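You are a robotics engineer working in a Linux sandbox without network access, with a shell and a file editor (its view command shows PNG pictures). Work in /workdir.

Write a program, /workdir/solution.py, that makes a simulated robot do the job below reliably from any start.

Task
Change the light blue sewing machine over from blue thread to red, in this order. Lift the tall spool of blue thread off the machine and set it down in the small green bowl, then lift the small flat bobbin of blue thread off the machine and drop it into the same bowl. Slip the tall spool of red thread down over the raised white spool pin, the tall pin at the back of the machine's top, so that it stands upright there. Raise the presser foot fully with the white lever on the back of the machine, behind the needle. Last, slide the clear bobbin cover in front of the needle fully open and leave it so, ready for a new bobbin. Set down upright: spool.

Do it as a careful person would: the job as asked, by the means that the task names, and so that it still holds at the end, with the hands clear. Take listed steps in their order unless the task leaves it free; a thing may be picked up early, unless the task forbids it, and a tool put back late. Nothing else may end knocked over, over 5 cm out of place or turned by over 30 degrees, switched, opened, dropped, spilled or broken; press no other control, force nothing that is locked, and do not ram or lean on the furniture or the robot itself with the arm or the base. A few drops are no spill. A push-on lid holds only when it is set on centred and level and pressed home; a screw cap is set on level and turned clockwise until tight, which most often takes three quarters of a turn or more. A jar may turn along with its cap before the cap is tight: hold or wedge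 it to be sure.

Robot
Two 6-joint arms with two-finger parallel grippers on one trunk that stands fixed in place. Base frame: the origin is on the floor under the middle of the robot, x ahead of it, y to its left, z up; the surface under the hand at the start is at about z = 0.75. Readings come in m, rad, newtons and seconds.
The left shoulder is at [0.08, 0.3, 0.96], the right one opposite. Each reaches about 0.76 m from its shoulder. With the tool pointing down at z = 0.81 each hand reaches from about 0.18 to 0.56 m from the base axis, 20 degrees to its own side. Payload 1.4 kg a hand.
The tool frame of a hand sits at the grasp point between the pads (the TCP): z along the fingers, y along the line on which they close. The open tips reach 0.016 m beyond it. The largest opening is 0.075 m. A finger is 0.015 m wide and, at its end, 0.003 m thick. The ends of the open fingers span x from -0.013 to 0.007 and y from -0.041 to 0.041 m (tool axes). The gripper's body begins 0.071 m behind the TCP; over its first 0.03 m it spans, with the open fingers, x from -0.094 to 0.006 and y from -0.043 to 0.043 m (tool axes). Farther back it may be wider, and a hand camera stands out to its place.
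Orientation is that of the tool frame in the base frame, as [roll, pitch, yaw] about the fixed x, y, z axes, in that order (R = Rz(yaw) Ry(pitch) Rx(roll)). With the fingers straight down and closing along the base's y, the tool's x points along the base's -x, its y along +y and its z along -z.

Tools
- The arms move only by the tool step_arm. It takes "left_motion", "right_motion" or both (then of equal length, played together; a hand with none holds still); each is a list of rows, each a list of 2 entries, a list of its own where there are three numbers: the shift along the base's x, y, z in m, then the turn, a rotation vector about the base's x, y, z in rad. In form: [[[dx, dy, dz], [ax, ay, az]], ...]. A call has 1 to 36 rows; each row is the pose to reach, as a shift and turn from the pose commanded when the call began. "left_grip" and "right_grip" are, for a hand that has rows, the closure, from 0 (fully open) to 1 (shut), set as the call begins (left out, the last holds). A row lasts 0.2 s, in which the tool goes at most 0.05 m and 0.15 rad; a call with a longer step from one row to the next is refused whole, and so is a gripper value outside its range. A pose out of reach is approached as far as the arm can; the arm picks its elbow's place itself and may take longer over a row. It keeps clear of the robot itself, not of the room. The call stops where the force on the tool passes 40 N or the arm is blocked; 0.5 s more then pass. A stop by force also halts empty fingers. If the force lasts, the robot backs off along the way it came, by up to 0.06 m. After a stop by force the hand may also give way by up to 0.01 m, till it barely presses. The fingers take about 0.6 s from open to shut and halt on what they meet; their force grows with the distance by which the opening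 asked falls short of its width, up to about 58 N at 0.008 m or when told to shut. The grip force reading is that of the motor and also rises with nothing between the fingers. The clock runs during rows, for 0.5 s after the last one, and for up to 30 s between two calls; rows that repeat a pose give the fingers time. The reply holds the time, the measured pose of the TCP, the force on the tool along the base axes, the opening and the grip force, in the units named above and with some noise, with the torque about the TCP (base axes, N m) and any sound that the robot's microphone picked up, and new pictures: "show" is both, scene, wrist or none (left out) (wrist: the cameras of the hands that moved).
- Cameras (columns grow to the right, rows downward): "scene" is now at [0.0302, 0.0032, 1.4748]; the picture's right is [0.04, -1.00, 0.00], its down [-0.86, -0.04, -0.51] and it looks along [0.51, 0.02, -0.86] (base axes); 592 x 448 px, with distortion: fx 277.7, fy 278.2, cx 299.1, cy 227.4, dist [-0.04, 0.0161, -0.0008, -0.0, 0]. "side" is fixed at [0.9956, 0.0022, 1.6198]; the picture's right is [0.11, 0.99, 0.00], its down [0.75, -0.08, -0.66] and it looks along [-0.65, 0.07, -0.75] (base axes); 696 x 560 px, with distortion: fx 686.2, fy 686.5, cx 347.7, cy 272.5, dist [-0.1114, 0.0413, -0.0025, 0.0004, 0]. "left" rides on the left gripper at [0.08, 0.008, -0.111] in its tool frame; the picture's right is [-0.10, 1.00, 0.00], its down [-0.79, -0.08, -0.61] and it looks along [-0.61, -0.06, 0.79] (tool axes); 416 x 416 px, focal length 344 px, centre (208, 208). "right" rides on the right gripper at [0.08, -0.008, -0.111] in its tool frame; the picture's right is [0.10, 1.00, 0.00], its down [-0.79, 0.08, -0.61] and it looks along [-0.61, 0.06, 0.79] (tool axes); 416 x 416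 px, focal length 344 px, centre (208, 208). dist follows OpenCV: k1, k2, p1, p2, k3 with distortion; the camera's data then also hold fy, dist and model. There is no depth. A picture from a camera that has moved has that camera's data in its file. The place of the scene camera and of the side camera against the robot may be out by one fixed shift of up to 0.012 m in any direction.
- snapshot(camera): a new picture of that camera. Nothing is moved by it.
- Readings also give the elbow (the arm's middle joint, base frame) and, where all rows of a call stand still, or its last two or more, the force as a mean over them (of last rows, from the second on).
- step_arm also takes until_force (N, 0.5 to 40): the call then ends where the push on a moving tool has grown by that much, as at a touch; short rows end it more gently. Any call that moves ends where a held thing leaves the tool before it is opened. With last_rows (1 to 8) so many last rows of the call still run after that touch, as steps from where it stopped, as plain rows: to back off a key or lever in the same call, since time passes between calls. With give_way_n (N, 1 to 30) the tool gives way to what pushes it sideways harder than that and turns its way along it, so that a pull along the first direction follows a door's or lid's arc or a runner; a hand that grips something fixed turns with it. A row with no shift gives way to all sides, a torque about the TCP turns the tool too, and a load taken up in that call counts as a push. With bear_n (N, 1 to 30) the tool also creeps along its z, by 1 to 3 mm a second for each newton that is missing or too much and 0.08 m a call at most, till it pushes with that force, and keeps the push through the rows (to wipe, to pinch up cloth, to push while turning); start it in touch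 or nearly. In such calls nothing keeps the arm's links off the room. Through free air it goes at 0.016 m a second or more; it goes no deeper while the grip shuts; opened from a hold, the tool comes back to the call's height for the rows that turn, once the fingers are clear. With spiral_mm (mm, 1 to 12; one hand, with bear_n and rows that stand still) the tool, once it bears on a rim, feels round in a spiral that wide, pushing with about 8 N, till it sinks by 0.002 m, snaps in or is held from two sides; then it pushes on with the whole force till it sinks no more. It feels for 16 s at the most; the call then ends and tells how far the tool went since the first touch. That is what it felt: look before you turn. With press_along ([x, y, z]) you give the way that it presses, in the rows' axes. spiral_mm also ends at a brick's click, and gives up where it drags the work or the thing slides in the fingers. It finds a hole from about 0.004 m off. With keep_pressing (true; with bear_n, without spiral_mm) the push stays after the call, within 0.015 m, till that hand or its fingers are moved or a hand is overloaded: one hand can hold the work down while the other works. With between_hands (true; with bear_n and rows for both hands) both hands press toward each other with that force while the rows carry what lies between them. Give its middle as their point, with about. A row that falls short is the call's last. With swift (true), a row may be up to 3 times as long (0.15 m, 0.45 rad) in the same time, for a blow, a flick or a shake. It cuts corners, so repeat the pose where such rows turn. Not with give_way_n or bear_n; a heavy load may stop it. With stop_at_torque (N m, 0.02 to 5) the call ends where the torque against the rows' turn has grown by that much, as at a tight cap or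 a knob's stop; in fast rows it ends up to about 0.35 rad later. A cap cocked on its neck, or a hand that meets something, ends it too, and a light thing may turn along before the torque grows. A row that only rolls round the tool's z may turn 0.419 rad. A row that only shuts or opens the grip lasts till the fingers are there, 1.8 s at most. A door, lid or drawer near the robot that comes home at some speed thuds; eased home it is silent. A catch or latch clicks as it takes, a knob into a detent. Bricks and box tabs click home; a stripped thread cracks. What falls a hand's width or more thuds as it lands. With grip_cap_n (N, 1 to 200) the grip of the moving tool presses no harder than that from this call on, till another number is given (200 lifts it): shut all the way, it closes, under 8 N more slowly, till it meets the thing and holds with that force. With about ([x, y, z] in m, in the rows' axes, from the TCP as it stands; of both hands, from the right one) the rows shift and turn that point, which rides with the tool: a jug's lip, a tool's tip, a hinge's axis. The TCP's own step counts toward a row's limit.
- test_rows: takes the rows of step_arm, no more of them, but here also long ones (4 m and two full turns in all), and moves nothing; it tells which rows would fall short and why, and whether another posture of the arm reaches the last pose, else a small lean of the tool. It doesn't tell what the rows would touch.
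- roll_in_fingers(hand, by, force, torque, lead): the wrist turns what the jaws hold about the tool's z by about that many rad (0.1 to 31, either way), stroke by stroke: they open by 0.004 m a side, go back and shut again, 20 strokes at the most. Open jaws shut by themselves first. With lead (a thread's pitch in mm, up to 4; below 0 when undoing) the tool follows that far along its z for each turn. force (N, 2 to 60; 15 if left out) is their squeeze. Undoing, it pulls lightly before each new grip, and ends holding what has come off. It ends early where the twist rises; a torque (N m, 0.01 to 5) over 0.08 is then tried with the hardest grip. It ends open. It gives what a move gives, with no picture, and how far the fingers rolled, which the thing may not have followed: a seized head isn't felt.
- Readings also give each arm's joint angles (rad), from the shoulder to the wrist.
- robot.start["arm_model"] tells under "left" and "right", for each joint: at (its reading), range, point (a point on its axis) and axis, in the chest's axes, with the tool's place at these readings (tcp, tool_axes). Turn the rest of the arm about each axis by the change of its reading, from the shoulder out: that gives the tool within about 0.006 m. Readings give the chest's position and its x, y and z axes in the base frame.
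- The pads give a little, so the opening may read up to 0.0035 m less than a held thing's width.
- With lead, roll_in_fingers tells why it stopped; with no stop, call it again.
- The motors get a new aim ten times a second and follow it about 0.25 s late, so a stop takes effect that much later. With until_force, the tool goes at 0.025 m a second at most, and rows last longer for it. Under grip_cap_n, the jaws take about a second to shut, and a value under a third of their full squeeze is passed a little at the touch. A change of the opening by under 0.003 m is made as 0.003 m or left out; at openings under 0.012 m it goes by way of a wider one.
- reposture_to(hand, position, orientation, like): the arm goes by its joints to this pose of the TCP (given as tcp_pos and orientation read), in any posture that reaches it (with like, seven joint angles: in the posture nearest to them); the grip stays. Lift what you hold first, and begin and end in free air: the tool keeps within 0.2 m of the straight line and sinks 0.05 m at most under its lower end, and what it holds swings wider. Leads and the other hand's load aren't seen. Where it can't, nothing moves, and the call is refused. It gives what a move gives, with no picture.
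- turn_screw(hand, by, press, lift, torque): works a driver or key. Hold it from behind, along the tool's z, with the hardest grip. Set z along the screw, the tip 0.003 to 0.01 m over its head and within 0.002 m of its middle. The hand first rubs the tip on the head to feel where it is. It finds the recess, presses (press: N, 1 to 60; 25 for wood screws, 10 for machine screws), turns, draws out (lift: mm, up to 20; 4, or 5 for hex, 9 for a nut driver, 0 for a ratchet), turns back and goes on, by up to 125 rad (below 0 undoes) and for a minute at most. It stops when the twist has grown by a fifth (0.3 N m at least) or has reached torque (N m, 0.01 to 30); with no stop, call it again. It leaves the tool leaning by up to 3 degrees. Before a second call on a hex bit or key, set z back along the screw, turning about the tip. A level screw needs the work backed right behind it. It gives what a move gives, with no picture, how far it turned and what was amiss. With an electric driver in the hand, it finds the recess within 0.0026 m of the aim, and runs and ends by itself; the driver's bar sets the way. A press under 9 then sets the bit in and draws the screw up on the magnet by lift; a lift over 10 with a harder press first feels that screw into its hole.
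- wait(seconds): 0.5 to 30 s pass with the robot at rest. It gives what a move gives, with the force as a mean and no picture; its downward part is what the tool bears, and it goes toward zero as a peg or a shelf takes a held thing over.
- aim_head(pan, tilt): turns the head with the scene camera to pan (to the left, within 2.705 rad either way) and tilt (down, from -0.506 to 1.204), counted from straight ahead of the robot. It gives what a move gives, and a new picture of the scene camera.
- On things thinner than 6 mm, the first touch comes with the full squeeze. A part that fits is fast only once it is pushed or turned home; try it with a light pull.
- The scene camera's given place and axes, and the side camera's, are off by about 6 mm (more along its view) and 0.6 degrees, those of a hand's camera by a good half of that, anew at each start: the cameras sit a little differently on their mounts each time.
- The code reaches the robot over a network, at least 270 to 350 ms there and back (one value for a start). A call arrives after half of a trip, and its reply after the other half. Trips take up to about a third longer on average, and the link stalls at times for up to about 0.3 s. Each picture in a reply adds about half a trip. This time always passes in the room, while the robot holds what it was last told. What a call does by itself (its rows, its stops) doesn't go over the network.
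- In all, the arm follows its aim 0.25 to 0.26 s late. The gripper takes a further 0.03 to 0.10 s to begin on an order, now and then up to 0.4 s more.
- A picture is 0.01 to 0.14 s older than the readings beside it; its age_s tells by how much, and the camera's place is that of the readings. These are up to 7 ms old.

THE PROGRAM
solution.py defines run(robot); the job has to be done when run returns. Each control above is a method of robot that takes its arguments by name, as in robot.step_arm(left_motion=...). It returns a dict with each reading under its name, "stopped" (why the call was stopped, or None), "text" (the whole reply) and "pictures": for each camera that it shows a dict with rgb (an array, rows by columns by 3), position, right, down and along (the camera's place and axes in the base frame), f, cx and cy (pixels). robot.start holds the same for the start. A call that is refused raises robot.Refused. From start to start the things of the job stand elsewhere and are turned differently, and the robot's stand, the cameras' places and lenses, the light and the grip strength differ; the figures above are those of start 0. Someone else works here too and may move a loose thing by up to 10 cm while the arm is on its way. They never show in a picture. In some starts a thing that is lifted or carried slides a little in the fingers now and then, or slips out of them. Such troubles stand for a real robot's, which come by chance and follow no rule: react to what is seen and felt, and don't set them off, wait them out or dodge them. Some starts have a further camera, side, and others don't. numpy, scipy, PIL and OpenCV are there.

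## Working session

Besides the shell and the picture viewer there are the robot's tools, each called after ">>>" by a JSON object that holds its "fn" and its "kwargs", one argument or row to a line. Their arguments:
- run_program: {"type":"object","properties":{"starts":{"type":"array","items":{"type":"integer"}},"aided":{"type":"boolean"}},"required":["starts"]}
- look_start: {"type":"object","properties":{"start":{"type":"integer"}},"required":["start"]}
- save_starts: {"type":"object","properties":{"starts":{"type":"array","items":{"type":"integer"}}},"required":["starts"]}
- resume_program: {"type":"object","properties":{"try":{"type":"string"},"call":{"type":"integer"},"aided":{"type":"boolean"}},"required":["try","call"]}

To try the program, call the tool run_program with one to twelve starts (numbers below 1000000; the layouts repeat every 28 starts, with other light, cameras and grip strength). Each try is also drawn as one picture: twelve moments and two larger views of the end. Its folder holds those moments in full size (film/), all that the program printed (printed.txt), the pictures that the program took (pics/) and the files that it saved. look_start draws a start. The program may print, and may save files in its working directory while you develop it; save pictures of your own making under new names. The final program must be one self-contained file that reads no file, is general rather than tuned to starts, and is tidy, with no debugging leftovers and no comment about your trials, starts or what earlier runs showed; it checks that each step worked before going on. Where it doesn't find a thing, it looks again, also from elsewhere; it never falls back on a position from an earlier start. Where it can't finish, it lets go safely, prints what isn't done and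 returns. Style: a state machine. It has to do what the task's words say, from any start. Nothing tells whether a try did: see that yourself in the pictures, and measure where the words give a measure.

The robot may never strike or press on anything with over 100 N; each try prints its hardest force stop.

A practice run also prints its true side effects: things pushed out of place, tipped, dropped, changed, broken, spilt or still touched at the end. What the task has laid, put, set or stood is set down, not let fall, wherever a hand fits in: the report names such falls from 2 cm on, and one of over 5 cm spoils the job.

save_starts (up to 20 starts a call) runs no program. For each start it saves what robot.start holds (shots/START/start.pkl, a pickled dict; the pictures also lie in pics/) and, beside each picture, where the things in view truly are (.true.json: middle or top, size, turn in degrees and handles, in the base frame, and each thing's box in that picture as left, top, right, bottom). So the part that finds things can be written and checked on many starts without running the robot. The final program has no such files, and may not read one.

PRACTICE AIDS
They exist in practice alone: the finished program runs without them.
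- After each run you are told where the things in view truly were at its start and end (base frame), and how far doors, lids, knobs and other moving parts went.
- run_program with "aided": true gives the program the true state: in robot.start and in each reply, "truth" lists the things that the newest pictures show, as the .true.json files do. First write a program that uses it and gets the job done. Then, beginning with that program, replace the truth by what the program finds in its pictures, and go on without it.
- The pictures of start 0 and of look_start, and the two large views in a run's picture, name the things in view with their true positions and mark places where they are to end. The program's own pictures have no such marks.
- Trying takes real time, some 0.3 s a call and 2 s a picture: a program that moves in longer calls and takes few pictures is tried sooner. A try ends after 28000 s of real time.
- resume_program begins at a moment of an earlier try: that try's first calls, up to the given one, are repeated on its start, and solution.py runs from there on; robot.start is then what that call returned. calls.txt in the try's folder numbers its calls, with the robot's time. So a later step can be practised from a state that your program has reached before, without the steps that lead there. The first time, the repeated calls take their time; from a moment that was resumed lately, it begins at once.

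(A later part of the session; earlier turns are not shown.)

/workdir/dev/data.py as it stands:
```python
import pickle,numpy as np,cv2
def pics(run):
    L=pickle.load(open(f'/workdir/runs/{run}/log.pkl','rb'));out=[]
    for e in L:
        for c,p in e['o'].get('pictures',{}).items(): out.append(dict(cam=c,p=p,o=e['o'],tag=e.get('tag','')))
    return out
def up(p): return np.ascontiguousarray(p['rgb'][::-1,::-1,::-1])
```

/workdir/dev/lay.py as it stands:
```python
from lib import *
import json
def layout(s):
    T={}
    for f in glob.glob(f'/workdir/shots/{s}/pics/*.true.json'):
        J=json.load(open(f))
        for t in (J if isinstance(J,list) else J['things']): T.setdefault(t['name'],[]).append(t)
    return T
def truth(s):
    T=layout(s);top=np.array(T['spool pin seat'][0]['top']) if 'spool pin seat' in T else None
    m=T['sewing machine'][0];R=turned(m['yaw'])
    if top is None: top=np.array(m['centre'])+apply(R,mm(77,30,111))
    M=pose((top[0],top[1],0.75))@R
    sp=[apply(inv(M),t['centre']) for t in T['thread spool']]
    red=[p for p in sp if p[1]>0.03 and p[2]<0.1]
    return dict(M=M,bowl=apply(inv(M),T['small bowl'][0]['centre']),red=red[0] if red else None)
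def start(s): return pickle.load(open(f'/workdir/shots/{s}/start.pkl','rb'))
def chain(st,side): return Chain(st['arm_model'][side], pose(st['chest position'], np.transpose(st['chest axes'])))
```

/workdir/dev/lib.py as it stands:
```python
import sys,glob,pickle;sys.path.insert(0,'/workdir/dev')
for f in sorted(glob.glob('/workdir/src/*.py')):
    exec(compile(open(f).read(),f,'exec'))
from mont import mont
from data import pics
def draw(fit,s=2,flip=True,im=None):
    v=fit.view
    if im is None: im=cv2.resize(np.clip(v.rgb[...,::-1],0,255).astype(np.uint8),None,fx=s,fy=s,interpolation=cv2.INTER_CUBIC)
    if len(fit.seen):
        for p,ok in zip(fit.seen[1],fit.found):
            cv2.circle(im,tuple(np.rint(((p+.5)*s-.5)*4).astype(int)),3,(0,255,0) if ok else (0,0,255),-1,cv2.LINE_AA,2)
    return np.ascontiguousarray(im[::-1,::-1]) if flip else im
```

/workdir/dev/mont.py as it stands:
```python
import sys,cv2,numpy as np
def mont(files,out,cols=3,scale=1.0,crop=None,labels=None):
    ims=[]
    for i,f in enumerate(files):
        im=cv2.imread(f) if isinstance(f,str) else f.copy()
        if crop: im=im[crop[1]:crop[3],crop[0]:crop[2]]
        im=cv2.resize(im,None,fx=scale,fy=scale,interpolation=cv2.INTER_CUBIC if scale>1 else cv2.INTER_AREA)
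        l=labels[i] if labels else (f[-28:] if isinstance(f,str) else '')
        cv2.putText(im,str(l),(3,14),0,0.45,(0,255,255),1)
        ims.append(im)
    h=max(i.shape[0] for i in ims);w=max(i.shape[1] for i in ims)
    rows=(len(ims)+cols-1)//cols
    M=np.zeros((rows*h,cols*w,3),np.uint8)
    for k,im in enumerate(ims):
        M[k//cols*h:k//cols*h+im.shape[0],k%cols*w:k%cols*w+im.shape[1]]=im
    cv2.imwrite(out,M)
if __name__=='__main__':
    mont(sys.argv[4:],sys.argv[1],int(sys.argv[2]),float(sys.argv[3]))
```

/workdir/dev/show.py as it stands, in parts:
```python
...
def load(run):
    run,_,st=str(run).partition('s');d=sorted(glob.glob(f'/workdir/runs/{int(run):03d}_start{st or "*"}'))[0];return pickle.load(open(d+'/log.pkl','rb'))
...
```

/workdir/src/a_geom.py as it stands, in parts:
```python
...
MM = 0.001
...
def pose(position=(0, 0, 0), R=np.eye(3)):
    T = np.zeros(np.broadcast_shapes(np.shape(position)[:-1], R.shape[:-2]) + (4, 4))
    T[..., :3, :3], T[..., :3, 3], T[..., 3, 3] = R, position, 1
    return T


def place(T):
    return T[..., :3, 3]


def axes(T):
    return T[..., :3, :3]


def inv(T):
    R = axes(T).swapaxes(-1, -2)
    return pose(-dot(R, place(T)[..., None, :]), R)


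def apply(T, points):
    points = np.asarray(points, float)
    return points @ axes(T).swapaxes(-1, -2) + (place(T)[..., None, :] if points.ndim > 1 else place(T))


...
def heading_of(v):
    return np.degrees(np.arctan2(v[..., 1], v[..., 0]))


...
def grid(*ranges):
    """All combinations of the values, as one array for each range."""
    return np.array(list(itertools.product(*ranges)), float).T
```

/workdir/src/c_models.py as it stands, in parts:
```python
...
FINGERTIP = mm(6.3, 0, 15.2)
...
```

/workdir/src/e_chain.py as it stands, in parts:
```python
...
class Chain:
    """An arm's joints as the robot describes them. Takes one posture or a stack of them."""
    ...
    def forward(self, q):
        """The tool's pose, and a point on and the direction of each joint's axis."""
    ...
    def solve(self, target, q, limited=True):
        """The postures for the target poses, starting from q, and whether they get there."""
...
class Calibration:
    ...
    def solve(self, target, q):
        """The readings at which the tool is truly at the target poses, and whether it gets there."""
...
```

```bash
cd /workdir/dev; cat > /tmp/t.py <<'EOF'
from show import *
D=load('40s653')
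prev=None
for i,e in enumerate(D['log']):
    for t in e['o'].get('truth',[]):
        if t['name']=='wound bobbin' and 'centre' in t and abs(t['centre'][1]+.23)<.02 and t['centre'][0]>.5:
            c=tuple(np.round(t['centre'],4))
            if c!=prev: print(i,c); prev=c
EOF
python < /tmp/t.py; cat ../src/f_room.py ../src/i_plan.py
```

```text
0 (np.float64(0.535), np.float64(-0.23), np.float64(0.756))
216 (np.float64(0.538), np.float64(-0.23), np.float64(0.756))
# ---------------------------------------------------------------- keeping clear

def box(x, y, z):
    """The distance function of a box, given by its spans in mm."""
    low, high = np.transpose([x, y, z]) * MM

    def distance(points):
        out = np.abs(points - (low + high) / 2) - (high - low) / 2
        return length(np.maximum(out, 0)) + np.minimum(out.max(-1), 0)
    return distance


def post(foot, radius, height):
    """The distance function of a cylinder that stands on the pose `foot`; sizes in mm."""
    def distance(points):
        p = apply(inv(foot), points)
        out = np.stack([length(p[..., :2]) - radius * MM, np.abs(p[..., 2] - height * MM / 2) - height * MM / 2], -1)
        return length(np.maximum(out, 0)) + np.minimum(out.max(-1), 0)
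    return distance


def dish(foot):
    """The distance function of the bowl's wall."""
    def distance(points):
        p = apply(inv(foot), points)
        p = np.stack([length(p[..., :2]), p[..., 2]], -1)[..., None, :]
        a, way = BOWL_WALL[:-1] * MM, np.diff(BOWL_WALL, axis=0) * MM
        return length(p - a - np.clip(dot(p - a, way) / dot(way, way), 0, 1)[..., None] * way).min(-1) - 2 * MM
    return distance


class Room:
    """What the arms keep clear of, by name, in the machine's frame."""

    FAR = 100 * MM

    def __init__(self, base):
        plate = box((-150, 165), (-420, 420), (800, 865))
        mast = box((-100, 0), (-50, 50), (800, 1600))
        self.solids = {
            'table': lambda points: points[..., 2],
            'clutter': lambda points: points[..., 2] - 40 * MM,
            'plate': lambda points: plate(apply(inv(base), points)),
            'mast': lambda points: mast(apply(inv(base), points)),
            'top': box((-198, 59), (-79, 19), (162, 236)),
            'head': box((-198, -110), (-71, 19), (126, 170)),
            'pillar': box((-30, 59), (-79, 19), (0, 170)),
            'bed': box((-214, 60), (-80, 20), (0, 67)),
            'foot': box((-208, 60), (-88, 23), (0, 41)),
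            'needle': box((-163, -135), (-42, 0), (67, 126)),
            'stitch dial': box((-103, -52), (-95, -79), (172, 223)),
            'tension dial': box((-140, -126), (-85, -79), (190, 218)),
            'reverse lever': box((-7, 17), (-97, -79), (90, 112)),
            'handwheel': box((59, 84), (-62, 2), (158, 222)),
            'plugs': box((59, 100), (-65, 0), (0, 110)),
            'thread guide': box(*THREAD_GUIDE),
            'lever': box((-159, -139), (19, 62), (120, 172)),
            'pin': post(PIN, 2.85, 45),
            'pin cap': post(pose(PIN_TIP - 4 * MM * UP), 6, 9),
            'spindle': post(WINDER, 3, 17),
            'knob': post(KNOB, 7.5, 14),
        }

    def clearances(self, centres, radii, ignore=()):
        """For each solid, its least distance from each set of balls; beyond `FAR` it is only a lower bound."""
        centres = np.asfortranarray(centres)
        low, high = centres.reshape(-1, *centres.shape[-2:]).min(0), centres.reshape(-1, *centres.shape[-2:]).max(0)
        least = []
        for solid in (solid for name, solid in self.solids.items() if name not in ignore):
            near = solid((low + high) / 2) - length(high - low) / 2 - radii < self.FAR
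            least.append((solid(centres[..., near, :]) - radii[near]).min(-1, initial=self.FAR))
        return np.stack(least, -1)


def finger_points():
    """Points on a finger, with y counted outward from its pad."""
    sections = np.array([(-71, -70, 24), (-45, -47, 19), (-15, -28, 6), (1, -17.3, 4.5), (15.2, -4.6, 3)])
    points = []
    for z in (15.2, 12, 8, 4, 0, -4, -8, -12, -16, -20, -25, -32, -43, -57, -71):
        top, thickness = (np.interp(z, sections[:, 0], column) for column in sections.T[1:])
        points += [(x, y, z) for x in np.linspace(top, 6.5, 3) for y in (0, thickness)]
    return np.array(points)


def hand_balls(gaps, camera):
    """Centres in the tool frame, and radii, of balls that fill a hand, opened by each of the gaps, and its camera."""
    fingers = [on_finger(finger_points(), side, gap) * MM for side in (-1, 1) for gap in gaps]
    body = grid((-82, -56, -31, -6), (-33, -11, 11, 33), (-86,)).T * MM
    motor = grid((-44,), (0,), (-120, -145, -170)).T * MM
    cube = apply(camera, grid((-12.5, 12.5), (-12.5, 12.5), (-25, 0)).T * MM)
    stalk = np.linspace(mm(-10, 0, -130), cube.mean(0), 5)
    parts = [(np.concatenate(fingers), 0), (body, 15), (motor, 36), (cube, 0), (stalk, 12.5)]
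    return np.concatenate([p for p, _ in parts]), np.concatenate([np.full(len(p), r * MM) for p, r in parts])


def hand_hulls(gap):
    """The corners, in the tool frame, of convex pieces that make up a hand."""
    hulls = [grid((-94, 7), (-75, 75), (-100, -68)).T * MM]
    for side in (-1, 1):
        finger = on_finger(np.r_[finger_points(), FINGER_OUTLINE], side, gap)
        for low, high in ((-21, 16), (-47, -14), (-72, -39)):
            hulls.append(finger[(finger[:, 2] > low) & (finger[:, 2] < high)] * MM)
    return hulls


def camera_hull(camera):
    """The corners, in the tool frame, of a hand's camera with its stalk."""
    return np.r_[apply(camera, grid((-15, 15), (-15, 15), (-27, 2)).T * MM), grid((0,), (-8, 8), (-120, -140)).T * MM]


def arm_balls(joints):
    """Centres and radii of balls along the forearm and the wrist."""
    shares = np.linspace(0, 1, 6)[:, None]
    forearm = joints[..., 2:3, :] * (1 - shares) + joints[..., 3:4, :] * shares
    return np.concatenate([forearm, joints[..., 4:5, :]], -2), np.full(7, 45 * MM)


# ---------------------------------------------------------------- choosing how to hold a reel

Way = namedtuple('Way', 'cost tool')
REST_SPOTS = pose([mm(x, y, 236) for x, y in ((-52, -8), (-80, -8), (-98, -35), (-135, -40), (-165, -40))])
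TABLE_SPOTS = pose([mm(x, y, 0) for x, y in ((-60, 90), (-170, 90), (-200, -150), (-20, -160))])


def lift_at(foot):
    """How far a reel has to rise to be free of the place where it rests."""
    on_top = place(foot)[2] > TOP - 10 * MM and length(place(foot) - place(PIN)) > 15 * MM
    return (30 if on_top else 60) * MM * UP


def before(tool):
    """Where the open hand stands before it reaches in for a grip, and after it has let go."""
    return shifted(tool @ pose(mm(0, 0, -42)), 6 * MM * UP)


def rate_stops(arm, reel, tools, lift, margin):
    """The cost of coming to each tool pose, or leaving it, both with the reel and with the open hand."""
    stations = np.stack([before(tools), tools, shifted(tools, lift)], -3)
    return arm.rate(stations, [reel.opening, 2 * reel.radius], [reel.name], margin)


def ways(arm, reel, feet, grips):
    """For each grip, the best way for the arm to take the reel from one of the poses `feet` or to leave it there."""
    tools = feet @ grips[:, None]
    cost = rate_stops(arm, reel, tools, lift_at(feet[0]), (1.2 if reel is BOBBIN else 2.5) * MM)
    return Way(cost.min(1), tools[np.arange(len(grips)), cost.argmin(1)])


def drop_ways(arm, floor, grips):
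    """The best way to let the bobbin fall in the bowl, beside its middle. It may be tilted, so any grip will do."""
    heading, pitch, swing, height = grid(range(0, 360, 30), (20, 35, 50, 62), (0, 70, -70), (24, 38, 54))
    spots = place(floor) - 35 * MM * level(heading + swing) + np.outer(height * MM, UP)
    tools = hand_pose(spots, heading, pitch) @ pose(mm(0, 0, -8))
    cost = rate_stops(arm, BOBBIN, tools, lift_at(floor), 3 * MM) + (height - 24) / 15 + ((pitch - 55) / 20) ** 2
    best = np.full(len(grips), cost.argmin())
    return Way(cost[best], tools[best])


def alike(reel, foot):
    """The poses in which a reel fills the same space."""
    over = pose(2 * reel.middle) @ turned(180, ALONG)
    return np.concatenate([foot @ reel.spins, foot @ over @ reel.spins]) if is_lying(foot) else foot @ reel.spins
```

```bash
cd /workdir; sed -n 204,230p runs/040_start653/out.txt | cut -c1-190; cd dev; cat > /tmp/t.py <<'EOF'
from show import *
D=load('40s653')
for i,e in enumerate(D['log']):
    for t in e['o'].get('truth',[]):
        if t['name']=='wound bobbin' and 'centre' in t and abs(t['centre'][1]+.23)<.02 and t['centre'][0]>.5:
            print(i,t['centre'],end='; ')
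print()
for i in range(205,224):
    o=D['log'][i]['o']
    print(i,D['log'][i]['name'],[k for k in D['log'][i]['kw']],[(s,np.round(o[s+'_tcp_pos'],3).tolist(),np.round(o[s+'_elbow'],2).tolist()) for s in('left','right') if s+'_tcp_pos' in o and s+'_motion' in D['log'][i]['kw']])
EOF
python < /tmp/t.py
```

```text
== RAISE_FOOT #193 t=1099
  #194 gap 0.0
  #197 l look 244 0.85 ok moved [ 1.2 -1.5 -0.7 -0.5 -0.1  0. ] at [-155.7   86.1  110.7] h-53 p-1
  #198 glide miss [-0.1  0.   0.9 -0.1 -0.2  0.3] q3 1.70
  #199 l look 231 0.84 ok moved [-0.1  0.2  0.2  0.   0.1 -0. ] at [-150.1   53.2  110.1] h-53 p-0
  #200 heard: click
  #200 glide miss [-1.9  0.8 -3.7  0.3 -0.1  0.1] q3 1.76
  #202 glide miss [ 0.   0.2 -0.1  0.1  0.3  0.1] q3 1.73
  #203 glide miss [-0.5  0.3 -1.2  0.1  0.1  0.5] q3 1.81
  #206 gap 74.9
  #207 l look 338 0.86 ok moved [ 0.  -0.3  0.8  0.  -0.1 -0.1] at [-240.1  107.2  176.6] h-32 p28
    opening 1.0 [('presser foot lever', 55.0), ('bobbin cover', 0.0)]
Done: raise the presser foot.
== OPEN_COVER #207 t=1137
  #209 gap 0.0
  #212 r look 235 0.71 ok moved [ 0.9 -0.7  0.4 -0.6 -0.4  0.6] at [-148.5 -107.8   98.3] h91 p21
  #213 glide miss [-0.4  0.2 -0.7  0.1  0.3 -0.2] q3 1.55
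  #214 glide miss [ 1.7  0.6  4.4  0.3 -1.3  0.2] q3 1.55
  #219 glide miss [ 1.2  0.2  2.1  0.1 -0.4  0.1] q3 1.27
  #222 gap 74.9
  #223 r look 219 0.82 ok moved [-0.2  0.2 -0.1  0.2  0.1  0. ] at [-204.6 -186.6  128. ] h47 p51
    opening 1.0333333333333332 [('presser foot lever', 54.9), ('bobbin cover', 0.034)]
Done: slide the bobbin cover open.
== CLEAR_HANDS #223 t=1214
0 [0.535, -0.23, 0.756]; 1 [0.535, -0.23, 0.756]; 2 [0.535, -0.23, 0.756]; 3 [0.535, -0.23, 0.756]; 4 [0.535, -0.23, 0.756]; 5 [0.535, -0.23, 0.756]; 6 [0.535, -0.23, 0.756]; 7 [0.535, -0.23, 0.756]; 8 [0.535, -0.23, 0.756]; 9 [0.535, -0.23, 0.756]; 10 [0.535, -0.23, 0.756]; 11 [0.535, -0.23, 0.756]; 12 [0.535, -0.23, 0.756]; 13 [0.535, -0.23, 0.756]; 14 [0.535, -0.23, 0.756]; 15 [0.535, -0.23, 0.756]; 16 [0.535, -0.23, 0.756]; 17 [0.535, -0.23, 0.756]; 18 [0.535, -0.23, 0.756]; 19 [0.535, -0.23, 0.756]; 29 [0.535, -0.23, 0.756]; 30 [0.535, -0.23, 0.756]; 31 [0.535, -0.23, 0.756]; 32 [0.535, -0.23, 0.756]; 33 [0.535, -0.23, 0.756]; 37 [0.535, -0.23, 0.756]; 53 [0.535, -0.23, 0.756]; 54 [0.535, -0.23, 0.756]; 55 [0.535, -0.23, 0.756]; 56 [0.535, -0.23, 0.756]; 57 [0.535, -0.23, 0.756]; 58 [0.535, -0.23, 0.756]; 59 [0.535, -0.23, 0.756]; 60 [0.535, -0.23, 0.756]; 61 [0.535, -0.23, 0.756]; 62 [0.535, -0.23, 0.756]; 76 [0.535, -0.23, 0.756]; 77 [0.535, -0.23, 0.756]; 78 [0.535, -0.23, 0.756]; 79 [0.535, -0.23, 0.756]; 80 [0.535, -0.23, 0.756]; 81 [0.535, -0.23, 0.756]; 82 [0.535, -0.23, 0.756]; 83 [0.535, -0.23, 0.756]; 84 [0.535, -0.23, 0.756]; 85 [0.535, -0.23, 0.756]; 86 [0.535, -0.23, 0.756]; 103 [0.535, -0.23, 0.756]; 104 [0.535, -0.23, 0.756]; 105 [0.535, -0.23, 0.756]; 106 [0.535, -0.23, 0.756]; 107 [0.535, -0.23, 0.756]; 108 [0.535, -0.23, 0.756]; 109 [0.535, -0.23, 0.756]; 110 [0.535, -0.23, 0.756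]; 111 [0.535, -0.23, 0.756]; 112 [0.535, -0.23, 0.756]; 113 [0.535, -0.23, 0.756]; 114 [0.535, -0.23, 0.756]; 115 [0.535, -0.23, 0.756]; 116 [0.535, -0.23, 0.756]; 117 [0.535, -0.23, 0.756]; 118 [0.535, -0.23, 0.756]; 119 [0.535, -0.23, 0.756]; 144 [0.535, -0.23, 0.756]; 208 [0.535, -0.23, 0.756]; 209 [0.535, -0.23, 0.756]; 210 [0.535, -0.23, 0.756]; 211 [0.535, -0.23, 0.756]; 212 [0.535, -0.23, 0.756]; 213 [0.535, -0.23, 0.756]; 214 [0.535, -0.23, 0.756]; 215 [0.535, -0.23, 0.756]; 216 [0.538, -0.23, 0.756]; 217 [0.538, -0.23, 0.756]; 218 [0.538, -0.23, 0.756]; 219 [0.538, -0.23, 0.756]; 220 [0.538, -0.23, 0.756]; 221 [0.538, -0.23, 0.756]; 222 [0.538, -0.23, 0.756]; 223 [0.538, -0.23, 0.756]; 224 [0.538, -0.23, 0.756]; 
205 step_arm ['left_motion'] [('left', [0.411, 0.074, 0.928], [0.08, 0.29, 1.22])]
206 step_arm ['left_motion', 'left_grip'] [('left', [0.411, 0.074, 0.928], [0.08, 0.29, 1.22])]
207 step_arm ['left_motion', 'show'] [('left', [0.411, 0.074, 0.928], [0.08, 0.29, 1.22])]
208 step_arm ['left_motion'] [('left', [0.281, 0.301, 1.053], [-0.08, 0.3, 1.17])]
209 step_arm ['right_motion', 'right_grip'] [('right', [0.279, -0.302, 1.051], [-0.08, -0.3, 1.17])]
210 step_arm ['right_motion'] [('right', [0.506, -0.139, 0.851], [0.28, -0.29, 1.14])]
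211 step_arm ['right_motion'] [('right', [0.504, -0.14, 0.85], [0.28, -0.29, 1.14])]
212 step_arm ['right_motion', 'show'] [('right', [0.504, -0.14, 0.85], [0.28, -0.29, 1.14])]
213 step_arm ['right_motion'] [('right', [0.504, -0.11, 0.836], [0.27, -0.28, 1.14])]
214 step_arm ['right_motion'] [('right', [0.506, -0.11, 0.829], [0.28, -0.28, 1.13])]
215 step_arm ['right_motion'] [('right', [0.508, -0.101, 0.825], [0.28, -0.28, 1.13])]
216 step_arm ['right_motion'] [('right', [0.507, -0.143, 0.826], [0.29, -0.3, 1.12])]
217 step_arm ['right_motion'] [('right', [0.507, -0.152, 0.825], [0.29, -0.3, 1.12])]
218 step_arm ['right_motion'] [('right', [0.5, -0.163, 0.832], [0.29, -0.3, 1.12])]
219 step_arm ['right_motion'] [('right', [0.502, -0.188, 0.855], [0.29, -0.32, 1.12])]
220 step_arm ['right_motion'] [('right', [0.446, -0.218, 0.876], [0.15, -0.29, 1.21])]
221 step_arm ['right_motion'] [('right', [0.447, -0.22, 0.875], [0.15, -0.3, 1.22])]
222 step_arm ['right_motion', 'right_grip'] [('right', [0.447, -0.219, 0.875], [0.15, -0.3, 1.22])]
223 step_arm ['right_motion', 'show'] [('right', [0.447, -0.219, 0.875], [0.15, -0.29, 1.22])]
```

View /workdir/runs/040_start653/film.png

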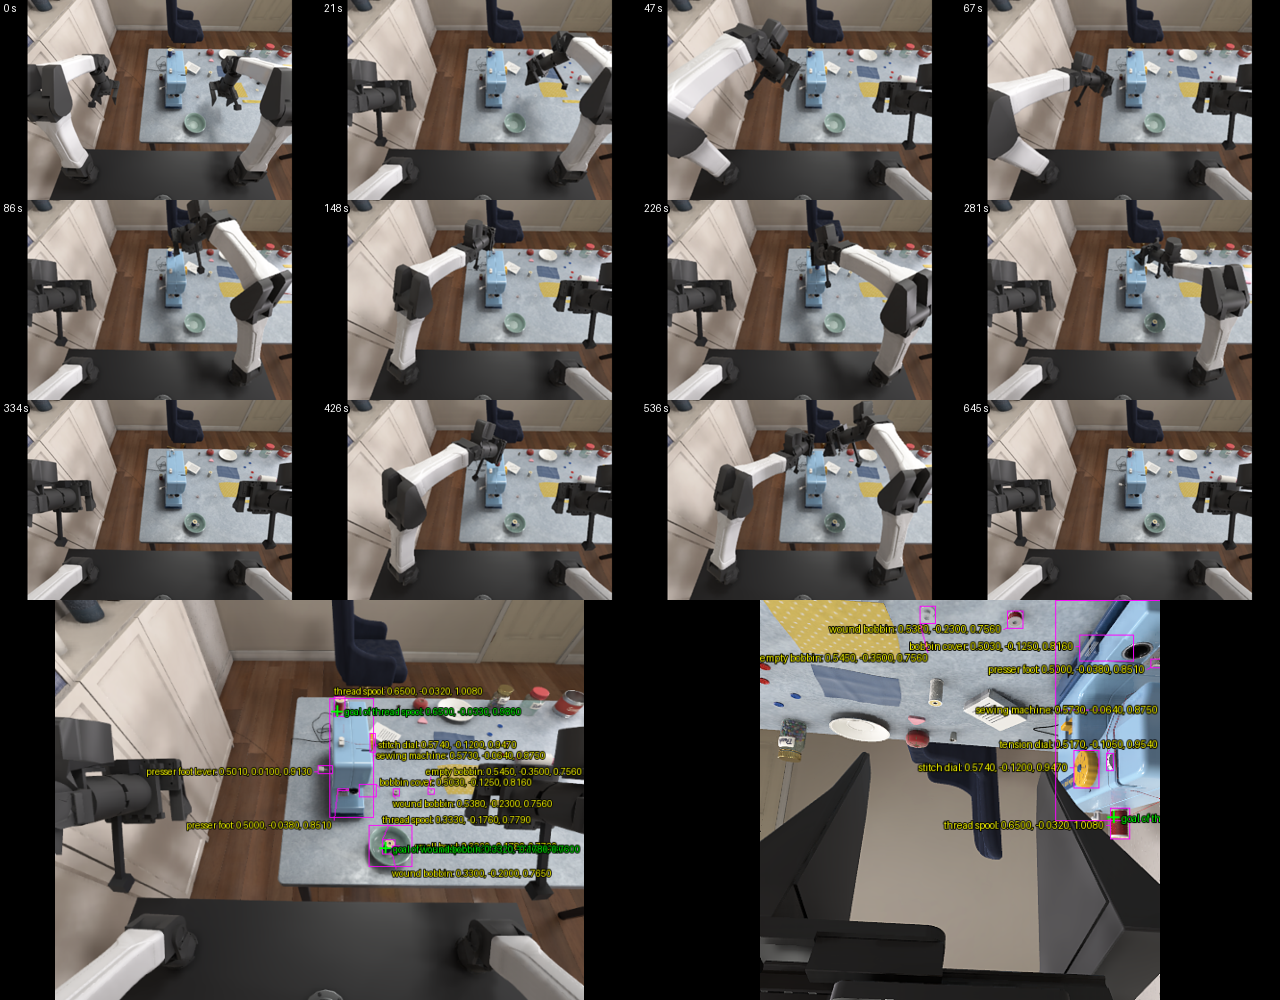

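```bash
cd /workdir/dev; cat lib.py | head -20; cat > /tmp/t.py <<'EOF'
from show import *
import re
for d in sorted(glob.glob('/workdir/runs/03[8]_start*')+glob.glob('/workdir/runs/040_start*')):
    D=pickle.load(open(d+'/log.pkl','rb'))
    txt=open(d+'/out.txt').read()
    a=int(re.search(r'== OPEN_COVER #(\d+)',txt)[1])
    V=[v for v in D['views'] if v['call']>a][0];s=V['side']
    def reading(o): return pose(o[s+'_tcp_pos'],Rotation.from_euler('xyz',o[s+'_orientation']).as_matrix())
    R0=reading(D['log'][V['call']]['o'])
    # the calibration's offset at this view, applied to the later readings
    off=inv(D['base']@R0)@V['tool']
    out=[]
    for i in range(V['call'],V['call']+8):
        o=D['log'][i]['o']
        T=D['base']@reading(o)@off
        cube=apply(T@V['mount'],grid((-12.5,12.5),(-12.5,12.5),(-25,0)).T*MM)
        k=cube[:,2].argmin()
        out.append(np.round(cube[k]*1e3).astype(int))
    out=np.array(out);k=out[:,2].argmin()
    T=V['tool']
    print(d[-12:],s[0],'h%.0f p%.0f'%(heading_of(T[:3,2]),-np.degrees(np.arcsin(T[2,2]))),'roll %.0f'%np.degrees(np.arcsin(T[2,1])),out[:,2],out[k])
EOF
python < /tmp/t.py
```

```text
import sys,glob,pickle;sys.path.insert(0,'/workdir/dev')
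for f in sorted(glob.glob('/workdir/src/*.py')):
    exec(compile(open(f).read(),f,'exec'))
from mont import mont
from data import pics
def draw(fit,s=2,flip=True,im=None):
    v=fit.view
    if im is None: im=cv2.resize(np.clip(v.rgb[...,::-1],0,255).astype(np.uint8),None,fx=s,fy=s,interpolation=cv2.INTER_CUBIC)
    if len(fit.seen):
        for p,ok in zip(fit.seen[1],fit.found):
            cv2.circle(im,tuple(np.rint(((p+.5)*s-.5)*4).astype(int)),3,(0,255,0) if ok else (0,0,255),-1,cv2.LINE_AA,2)
    return np.ascontiguousarray(im[::-1,::-1]) if flip else im
038_start117 r h80 p20 roll -0 [43 29 21  4  0  0 28 52] [-163 -255    0]
038_start118 r h80 p25 roll 0 [47 37 28  9  5  5 31 57] [-169 -262    5]
038_start128 r h70 p20 roll 0 [39 27 17  3  3  2  0 24] [-173 -259    0]
038_start131 r h70 p21 roll -0 [36 26 15 -2 -4 -4 -4 -3] [-172 -257   -4]
038_start132 r h80 p21 roll -0 [40 29 19  3  1  0 -1 21] [-158 -259   -1]
038_start133 r h80 p24 roll -0 [48 35 27  5 -1 -1 29 55] [-170 -267   -1]
038_start135 r h71 p20 roll -0 [40 24 17  3  1  2  1 24] [-173 -253    1]
038_start136 r h80 p20 roll 0 [36 26 17  1 -1 -2 -3 21] [-144 -275   -3]
038_start137 r h80 p24 roll 0 [49 35 27  7  3  1 31 53] [-162 -268    1]
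038_start139 r h70 p20 roll 0 [38 28 17  1 -2 -2 -2 21] [-175 -252   -2]
038_start141 r h80 p20 roll -0 [41 29 18  1 -1 -3 -3 21] [-156 -262   -3]
038_start256 l h20 p20 roll 54 [80 69 61 40 45 47 50 51] [-302  -36   40]
040_start644 r h80 p20 roll -1 [41 26 18  1 -1 -1 26 45] [-144 -254   -1]
040_start645 r h70 p20 roll -0 [40 27 17 -1 -3 -4 -4 -4] [-168 -259   -4]
040_start646 r h80 p21 roll 0 [40 27 19  4  0 -2 -4 21] [-158 -269   -4]
040_start647 r h80 p21 roll -0 [40 25 17 -4 -7 -7 -6 21] [-164 -254   -7]
040_start648 l h20 p20 roll 55 [83 71 63 39 45 46 48 50] [-315  -40   39]
040_start649 r h80 p25 roll -0 [47 35 24  6  1  0 28 49] [-164 -261    0]
040_start650 r h80 p20 roll -0 [41 30 19  1 -4 -5 -5 25] [-164 -260   -5]
040_start651 r h80 p20 roll -0 [44 31 21  3  1  1  1  1] [-144 -256    1]
040_start652 r h90 p24 roll -0 [48 35 28  8  3  3  4 31] [-141 -268    3]
040_start653 r h91 p21 roll 0 [42 27 19  0 -4 -4 23 45] [-140 -251   -4]
040_start654 r h80 p20 roll -0 [42 28 19  5  2  0  0 23] [-153 -258    0]
040_start655 r h80 p21 roll -1 [42 26 20  2 -3 -5 -6 26] [-166 -265   -6]
```

```bash
cd /workdir/dev; cat ../src/e_chain.py; cat > /tmp/t.py <<'EOF'
from show import *
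import re
np.set_printoptions(linewidth=220, suppress=True, precision=1)
for d in sorted(glob.glob('/workdir/runs/040_start*'))[:9:2]+['/workdir/runs/040_start653']:
    D=pickle.load(open(d+'/log.pkl','rb'))
    txt=open(d+'/out.txt').read()
    a=int(re.search(r'== OPEN_COVER #(\d+)',txt)[1])
    V=[v for v in D['views'] if v['call']>a][0];s=V['side']
    st=D['log'][0]['o']
    ch=Chain(st['arm_model'][s],pose(st['chest position'],np.transpose(st['chest axes'])))
    def reading(o): return pose(o[s+'_tcp_pos'],Rotation.from_euler('xyz',o[s+'_orientation']).as_matrix())
    cmd=reading(st);print(d[-9:],s)
    for i,e in enumerate(D['log']):
        rows=e['kw'].get(s+'_motion')
        if rows:
            r=np.array(rows[-1]);cmd=pose(place(cmd)+r[0],Rotation.from_rotvec(r[1]).as_matrix()@axes(cmd))
        if V['call']<i<V['call']+7:
            o=e['o'];q=np.array(o[s+'_joint angles'])[ch.used];qc=ch.solve(cmd,q,limited=False)[0]
            T=reading(o)
            J=(apply(ch.forward(q+1e-3*np.eye(6))[0],FINGERTIP)-apply(ch.forward(q)[0],FINGERTIP))/1e-3
            print(' ',i,'lead mrad',(qc-q)*1e3,'F',np.array(o[s+'_contact_force']),'pitch %.1f'%-np.degrees(np.arcsin(T[2,2])),'tip',apply(D['base']@T,FINGERTIP)*1e3,'Jz',J[:,2]*1e3 if i==V['call']+3 else '')
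EOF
python < /tmp/t.py
```

```text
# ---------------------------------------------------------------- kinematics and calibration

class Chain:
    """An arm's joints as the robot describes them. Takes one posture or a stack of them."""

    WEIGHTS = np.array([1, 1, 1, 0.2, 0.2, 0.2])

    def __init__(self, model, chest):
        self.used = np.flatnonzero(np.any(model['axis'], 1))
        self.rest = np.array(model['at'])[self.used]
        self.points = apply(chest, model['point'])[self.used]
        self.ways = unit(model['axis'])[self.used] @ axes(chest).T
        self.tool = chest @ pose(model['tcp'], nearest_rotation(np.transpose(model['tool_axes'])))
        self.screws = np.zeros((6, 4, 4))
        self.screws[:, :3, :3], self.screws[:, :3, 3] = skew(self.ways), np.cross(self.points, self.ways)
        self.low, self.high = np.array(model['range'])[self.used].T + [[0.05], [-0.05]]
        upper_arm, forearm = unit(np.diff(self.points[1:4], axis=0))
        self.straight_elbow = self.rest[2] - np.arccos(upper_arm @ forearm)
        self.low[2] = self.straight_elbow + 0.3
        self.elbow_up = np.where(np.arange(6) == 2, self.straight_elbow + 0.02, -np.inf)

    def forward(self, q):
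        """The tool's pose, and a point on and the direction of each joint's axis."""
        angles = (q - self.rest)[..., None, None]
        links = np.eye(4) + np.sin(angles) * self.screws + (1 - np.cos(angles)) * (self.screws @ self.screws)
        for j in range(1, 6):
            links[..., j, :, :] = links[..., j - 1, :, :] @ links[..., j, :, :]
        return (links[..., 5, :, :] @ self.tool, dot(axes(links), self.points[:, None]) + place(links),
                dot(axes(links), self.ways[:, None]))

    def jacobian(self, q):
        """The tool's pose, and for each joint the shift and turn that it gives the tool."""
        tool, points, ways = self.forward(q)
        return tool, np.concatenate([np.cross(ways, place(tool)[..., None, :] - points), ways], -1)

    def solve(self, target, q, limited=True):
        """The postures for the target poses, starting from q, and whether they get there."""
        shape = target.shape[:-2]
        q, target = np.broadcast_to(q, shape + (6,)).reshape(-1, 6).copy(), target.reshape(-1, 4, 4)
        busy, size = np.arange(len(q)), np.zeros(len(q))
        for _ in range(30):
            tool, J = self.jacobian(q[busy])
            miss = difference(target[busy], tool) * self.WEIGHTS
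            size[busy] = length(miss)
            J = J * self.WEIGHTS
            damping = (2e-5 + 0.05 * size[busy] ** 2)[:, None, None] * np.eye(6)
            step = np.linalg.solve(J @ J.swapaxes(1, 2) + damping, J @ miss[..., None])[..., 0]
            new = q[busy] + step * np.minimum(1, 0.4 / (np.abs(step).max(1, keepdims=True) + 1e-9))
            new = np.clip(new, self.low, self.high) if limited else np.maximum(new, self.elbow_up)
            moving = length(new - q[busy]) > 2e-4
            q[busy], busy = new, busy[moving]
            if not len(busy):
                break
        return q.reshape(shape + (6,)), size.reshape(shape) < 0.5 * MM

    def sharpened(self, q, reading):
        """Coarse joint readings, bettered by the finer reading of the tool's pose."""
        tool, J = self.jacobian(q)
        weights = np.repeat([5, 0.6], 3)
        J = J * weights
        return q + np.linalg.solve(J @ J.T + np.eye(6), J @ (difference(reading, tool) * weights))

    def slack(self, q):
        """How far the postures keep from the joints' ends, in rad."""
        return np.minimum(q - self.low, self.high - q).min(-1)


class Calibration:
    """Where an arm's hand truly is in the machine's frame, learnt from poses measured with its camera.

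    The errors are the joints' offsets, a twist of the arm's root and a twist of the tool. What they leave over is
    taken as a smooth function of the posture (a Gaussian process).
    """

    PRIOR = np.diag(np.r_[np.radians([.6, .6, .6, 4.5, 2, 2.5]), mm(9, 9, 9), np.radians([.6, .6, 1]),
                          mm(2, 2, 2), np.radians([.4, .4, .4])] ** 2)
    BEND_WEIGHTS, BEND_DAMPING = np.array([1, 1, 1, 0.43, 0.43, 0.43]), 1.45e-4
    LEFT_OVER, REACH, NOISE = spread(1.0, 0.2), 0.5, spread(0.2, 0.06)

    def __init__(self, chain, base):
        self.chain, self.base = chain, base
        self.errors = np.zeros(18)
        self.postures, self.seen, self.noise = np.zeros((0, 6)), np.zeros((0, 4, 4)), np.zeros((0, 6, 6))
        self.slopes, self.precision, self.weights = np.zeros((0, 18)), np.zeros((0, 0)), np.zeros((0, 6))

    def deflection(self, q, errors=None):
        """By how much the links stand off the motors: the offsets, and a bend that makes up for their shift at rest."""
        offsets = (self.errors if errors is None else errors)[..., :6]
        moved = place(self.chain.forward(self.chain.rest + offsets)[0]) - place(self.chain.tool)
        J = self.chain.jacobian(q)[1] * self.BEND_WEIGHTS
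        bend = np.linalg.solve(J @ J.swapaxes(-1, -2) + self.BEND_DAMPING * np.eye(6), J[..., :3])
        return offsets - dot(bend, moved[..., None, :])

    def _root(self, errors):
        return twist_pose(errors[..., 6:12]) @ self.base

    def _rigid(self, q, errors):
        return self._root(errors) @ self.chain.forward(q + self.deflection(q, errors))[0] @ twist_pose(errors[..., 12:])

    def _slopes(self, q):
        nudged = self._rigid(q[..., None, :], self.errors + 1e-5 * np.eye(18))
        return pose_twist(inv(self._rigid(q, self.errors))[..., None, :, :] @ nudged).swapaxes(-1, -2) / 1e-5

    def _likeness(self, q):
        return np.exp(-0.5 * (length(q[..., None, :] - self.postures) / self.REACH) ** 2)

    def _left_over(self, q):
        return twist_pose(self._likeness(q) @ self.weights @ self.LEFT_OVER)

    def tool(self, q):
        return self._rigid(q, self.errors) @ self._left_over(q)

    def joints(self, q):
        return apply(self._root(self.errors), self.chain.forward(q + self.deflection(q))[1])

    def solve(self, target, q):
        """The readings at which the tool is truly at the target poses, and whether it gets there."""
        from_root, elbow = inv(self._root(self.errors)), np.eye(6)[2]
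        links = q + self.deflection(q)
        for _ in range(2):
            goal = from_root @ target @ inv(twist_pose(self.errors[12:]) @ self._left_over(q))
            links, reached = self.chain.solve(goal, links, limited=False)
            q = np.maximum(links, self.chain.elbow_up + 0.8)
            for _ in range(6):
                deflection = self.deflection(q)
                miss, slope = links - q - deflection, (self.deflection(q + 1e-3 * elbow) - deflection) / 1e-3
                q = q + miss - slope * np.clip(miss[..., 2:3] / np.maximum(1 + slope[..., 2:3], 0.15), -0.3, 0.3)
                q = np.maximum(q, self.chain.elbow_up)
        return q, reached & (length(miss) < 1e-3) & (self.slack(q) > 0)

    def slack(self, q):
        """How far the postures keep from the joints' ends and from the arm's farthest reach, in rad."""
        bent, eased = (q[..., 2] + more + self.deflection(q + more * np.eye(6)[2])[..., 2] for more in (0, -0.1))
        return np.min([self.chain.slack(q), bent - self.chain.straight_elbow - 0.22, 10 * (bent - eased)], 0)

    def doubt(self, q):
        """Covariance of the tool's pose, as a twist in its own frame."""
        J = self._slopes(q)
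        shared = J @ self.PRIOR @ self.slopes.T + np.kron(self._likeness(q), self.LEFT_OVER)
        return J @ self.PRIOR @ J.T + self.LEFT_OVER + self.NOISE - shared @ self.precision @ shared.T

    def learn(self, q, tool, covariance):
        self.postures, self.seen = np.r_[self.postures, [q]], np.r_[self.seen, [tool]]
        self.noise = np.r_[self.noise, [covariance + self.NOISE]]
        count = len(self.postures)
        noise = np.einsum('ij,iab->iajb', np.eye(count), self.noise).reshape(6 * count, -1)
        unexplained = noise + np.kron(self._likeness(self.postures), self.LEFT_OVER)
        for _ in range(4 if count < 6 else 1):
            self.slopes = self._slopes(self.postures).reshape(-1, 18)
            misses = pose_twist(inv(self._rigid(self.postures, self.errors)) @ self.seen).ravel()
            self.precision = np.linalg.inv(self.slopes @ self.PRIOR @ self.slopes.T + unexplained)
            weights = self.precision @ (misses + self.slopes @ self.errors)
            self.errors, self.weights = self.PRIOR @ self.slopes.T @ weights, weights.reshape(-1, 6)


_start644 right
  153 lead mrad [  3.1  10.4 -14.8   7.1   4.9   1.3] F [-2.6 -1.5  1.8] pitch 19.3 tip [-144.5  -73.    68.1] Jz 
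  154 lead mrad [ 1.8 16.4 -6.4 -4.2  3.1  0.7] F [-2.4 -1.7  2.8] pitch 19.2 tip [-141.1  -70.9   60.2] Jz 
  155 lead mrad [ 2.5 49.7 21.2 81.5 13.7  1.2] F [-1.  -1.3  8.8] pitch 14.0 tip [-129.9  -62.5   57.5] Jz [   0.  -510.6 -317.5 -174.1  -47.6   -6.9]
  156 lead mrad [-12.7  32.8  31.3 125.9  32.7   2.8] F [2.5 3.3 1.9] pitch 13.1 tip [-129.2 -102.3   58.1] Jz 
  157 lead mrad [-12.4  33.7  33.1 124.3  40.2   1.6] F [1.3 3.7 4.1] pitch 13.1 tip [-129.  -111.9   58.5] Jz 
  158 lead mrad [ -2.9 -14.5 -11.2  15.7   7.1   2.2] F [ 0.2 -0.2 -3.2] pitch 19.6 tip [-145.7 -126.4   67.4] Jz 
_start646 right
  179 lead mrad [ 4.8  8.9  7.7 -2.4  2.8  1. ] F [ 1.  -1.7  3. ] pitch 18.5 tip [-160.3  -60.2   85.8] Jz 
  180 lead mrad [ 3.8 18.9  3.2  9.6  4.3 -0.7] F [-0.6 -0.7  3.1] pitch 18.1 tip [-158.6  -59.6   78.3] Jz 
  181 lead mrad [ 3.5 57.  31.5 83.6 78.1 -1.2] F [-0.2 -1.5  9.9] pitch 12.9 tip [-154.2  -51.3   75.2] Jz [   0.  -443.7 -270.7 -120.2  -91.2   -8.6]
  182 lead mrad [-8.6 51.2 26.1 95.5 96.6 -2.9] F [-1.4  2.   9.5] pitch 12.5 tip [-156.1  -93.3   72.1] Jz 
  183 lead mrad [ -7.5  52.3  19.8  85.3 109.3  -3.9] F [-1.   1.4  9. ] pitch 12.2 tip [-159.9 -100.6   71.7] Jz 
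  184 lead mrad [ -8.9  49.3  20.1  79.6 114.2  -5.2] F [-1.6  1.7  9.4] pitch 11.9 tip [-161.  -103.5   71. ] Jz 
_start648 left
  149 lead mrad [-2.2 -9.9 -6.9  9.   7.9  6.1] F [ 2.9 -2.9 -2.3] pitch 19.1 tip [-141.3  -71.    73.5] Jz 
  150 lead mrad [ -3.8  16.1   1.2 -22.9  -1.3  -0.9] F [-4.5  3.1  2.5] pitch 18.5 tip [-140.1  -73.8   68.4] Jz 
  151 lead mrad [ -15.8   54.5   32.   -24.9 -109.3   17.3] F [ 0.8 -3.9  9.5] pitch 12.3 tip [-138.   -74.2   65.1] Jz [   0.  -388.4 -169.2   33.2  172.5  -43.4]
  152 lead mrad [  -9.7   47.3    7.   -51.1 -125.3   42.4] F [-3.7  2.8  9.5] pitch 11.4 tip [-137.5  -98.    65.8] Jz 
  153 lead mrad [  -7.9   49.6    2.   -56.2 -123.8   41. ] F [-8.5  7.6  8.9] pitch 11.5 tip [-138.  -109.6   65.9] Jz 
  154 lead mrad [  -5.3   48.6   -2.2  -71.2 -124.    47.2] F [-5.5  3.9  9.2] pitch 11.4 tip [-137.9 -110.    66.2] Jz 
_start650 right
  188 lead mrad [ 4.7 -6.5  5.9 -6.1  9.7  5.7] F [ 4.1 -1.2 -0.3] pitch 18.2 tip [-144.2  -64.7   76.2] Jz 
  189 lead mrad [ 1.5 19.4  5.1 -5.  11.9  0.4] F [-2.9  0.5  3.4] pitch 18.4 tip [-142.5  -63.9   65.4] Jz 
  190 lead mrad [  3.3  59.3  35.6  43.9 104.8   9. ] F [-1.2 -1.4 10.6] pitch 12.8 tip [-137.3  -55.2   62.5] Jz [   0.  -426.7 -244.   -68.9 -137.9   -5.3]
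  191 lead mrad [-10.1  55.4  24.6  38.4 136.7   9.5] F [-1.6  3.   9.1] pitch 11.2 tip [-138.6  -96.8   62.9] Jz 
  192 lead mrad [ -9.5  55.   18.4  30.4 146.    4.8] F [-2.1  2.6  9.4] pitch 10.8 tip [-140.5 -104.1   62.8] Jz 
  193 lead mrad [-12.3  54.9  20.1  19.7 145.5   5.3] F [-1.9  3.7 10.3] pitch 10.8 tip [-141.1 -107.1   62.8] Jz 
_start652 right
  210 lead mrad [ 2.6 -6.8 -4.2  3.2  5.4  2.2] F [ 4.3 -1.2 -2. ] pitch 25.6 tip [-160.   -67.    66.2] Jz 
  211 lead mrad [ -1.2  16.1   3.8 -10.1   6.9   2.2] F [-4.1  0.5  3.1] pitch 25.5 tip [-155.5  -67.8   58.9] Jz 
  212 lead mrad [  0.7  57.9  23.2  50.8 100.9   0.1] F [-0.9 -0.2  9.7] pitch 19.5 tip [-149.9  -55.9   55.6] Jz [   0.  -453.3 -258.3  -57.2 -139.2   -3.8]
  213 lead mrad [ -5.3  58.4  10.4  34.9 128.9  -4.1] F [-3.   2.1  9.5] pitch 18.4 tip [-153.  -102.3   54.3] Jz 
  214 lead mrad [ -6.1  56.4  14.7  28.6 130.5  -5.4] F [-3.   2.3 10.5] pitch 18.4 tip [-153.2 -106.4   54.2] Jz 
  215 lead mrad [ -7.4  57.5  13.2  28.2 130.3  -5.7] F [-3.5  2.4  8.9] pitch 18.5 tip [-153.5 -110.4   54.6] Jz 
_start653 right
  213 lead mrad [ 34.5 -13.4  64.4 -34.6  53.4 -64.6] F [ 4.6 -0.2 -2.4] pitch 18.6 tip [-143.9  -56.8   73.2] Jz 
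  214 lead mrad [ 34.5  24.3  58.9 -36.8  58.1 -54. ] F [-5.1  1.5  2.8] pitch 18.4 tip [-141.5  -56.4   66.3] Jz 
  215 lead mrad [ 35.3  69.6  82.2 -21.3 154.3 -48.9] F [ 0.3 -0.9  9.5] pitch 12.8 tip [-139.6  -46.7   63.5] Jz [   0.  -447.5 -245.   -46.6 -153.6   -4.9]
  216 lead mrad [ 21.2  50.4 103.  -83.6 187.5 -19. ] F [-3.   3.2  9.3] pitch 11.1 tip [-140.5  -88.1   64.5] Jz 
  217 lead mrad [ 23.9  50.2 103.6 -95.4 190.5 -12.2] F [-2.6  3.1  9.2] pitch 11.0 tip [-140.5  -97.6   64.3] Jz 
  218 lead mrad [ 27.9 -38.3  96.9 -98.5  63.3 -11.1] F [ 0.8  0.3 -2.6] pitch 18.3 tip [-147.7 -109.9   69.8] Jz 
```

```bash
cd /workdir/dev; cat fake.py | head -60; grep -n "def hand_pose" -A12 ../src/a_geom.py
```

```text
from lay import *
import time
np.set_printoptions(linewidth=200, suppress=True, precision=1)
class FakeRobot:
    Refused=KeyError
    def __init__(s,st): s.start=st
def fake_job(s,j4=(0,0)):
    st=start(s);T=truth(s);job=Job(FakeRobot(st));job.base=inv(T['M']);job.room=Room(job.base)
    for a,b,o in ((*job.arms,j4[0]),(*job.arms[::-1],j4[1])):
        a.move_in(job.room,job.base,b);a.calibration.errors[3]=np.radians(o);a.q=a.parked
    job.note(BLUE_SPOOL,PIN);job.note(BOBBIN,WINDER);job.note(BOWL,pose(T['bowl']*[1,1,0]));job.note(RED_SPOOL,pose(T['red']*[1,1,0]))
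    job.to_do.pop(0)
    return job
def hp(tool): return 'h%.0f p%.0f'%(heading_of(-tool[:3,0]*.5+tool[:3,2]),-np.degrees(np.arcsin(tool[2,2])))
def plan(job):
    t=time.time();reel=job.reel;foot=job.places[reel]
    takes=[ways(arm,reel,alike(reel,foot),reel.grips) for arm in job.arms]
    take=np.array([w.cost for w in takes])+reel.insecurity
    cost=job.costs(job.destination,take);direct=cost.min();tag='direct'
    if cost.min()>7:
        stand,onward=job.detours();via=take+stand+onward[:,None,None]
        if via.min()<direct: tag='via%d'%via.min((1,2)).argmin()
        cost=np.minimum(cost,via.min(0))
    side,grip=np.unravel_index(cost.argmin(),cost.shape)
    return '%s %s %.1f(%.1f) %s g%d %.0fs'%('LR'[side],tag,cost.min(),direct,hp(takes[side].tool[grip]),grip%(5 if reel is BOBBIN else 6),time.time()-t)
if __name__=='__main__':
  for s in map(int,sys.argv[1].split(',')):
    for j4 in map(float,sys.argv[2].split(',')):
        job=fake_job(s,(j4,j4));out=[plan(job)]
        job.note(BLUE_SPOOL,shifted(job.places[BOWL],BOWL_FLOOR*UP));job.to_do.pop(0);out.append(plan(job))
        del job.room.solids[BOBBIN.name];job.to_do.pop(0);out.append(plan(job))
        print(s,j4,' | '.join(out),flush=True)
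132:def hand_pose(position, heading, pitch, roll=0.0):
133-    """Tool pose with the fingers pointing along `heading` and `pitch` degrees below level."""
134-    return pose(position) @ turned(heading) @ turned(np.add(pitch, 90), BACK) @ turned(roll)
135-
136-
137-def grid(*ranges):
138-    """All combinations of the values, as one array for each range."""
139-    return np.array(list(itertools.product(*ranges)), float).T
140-
141-
```

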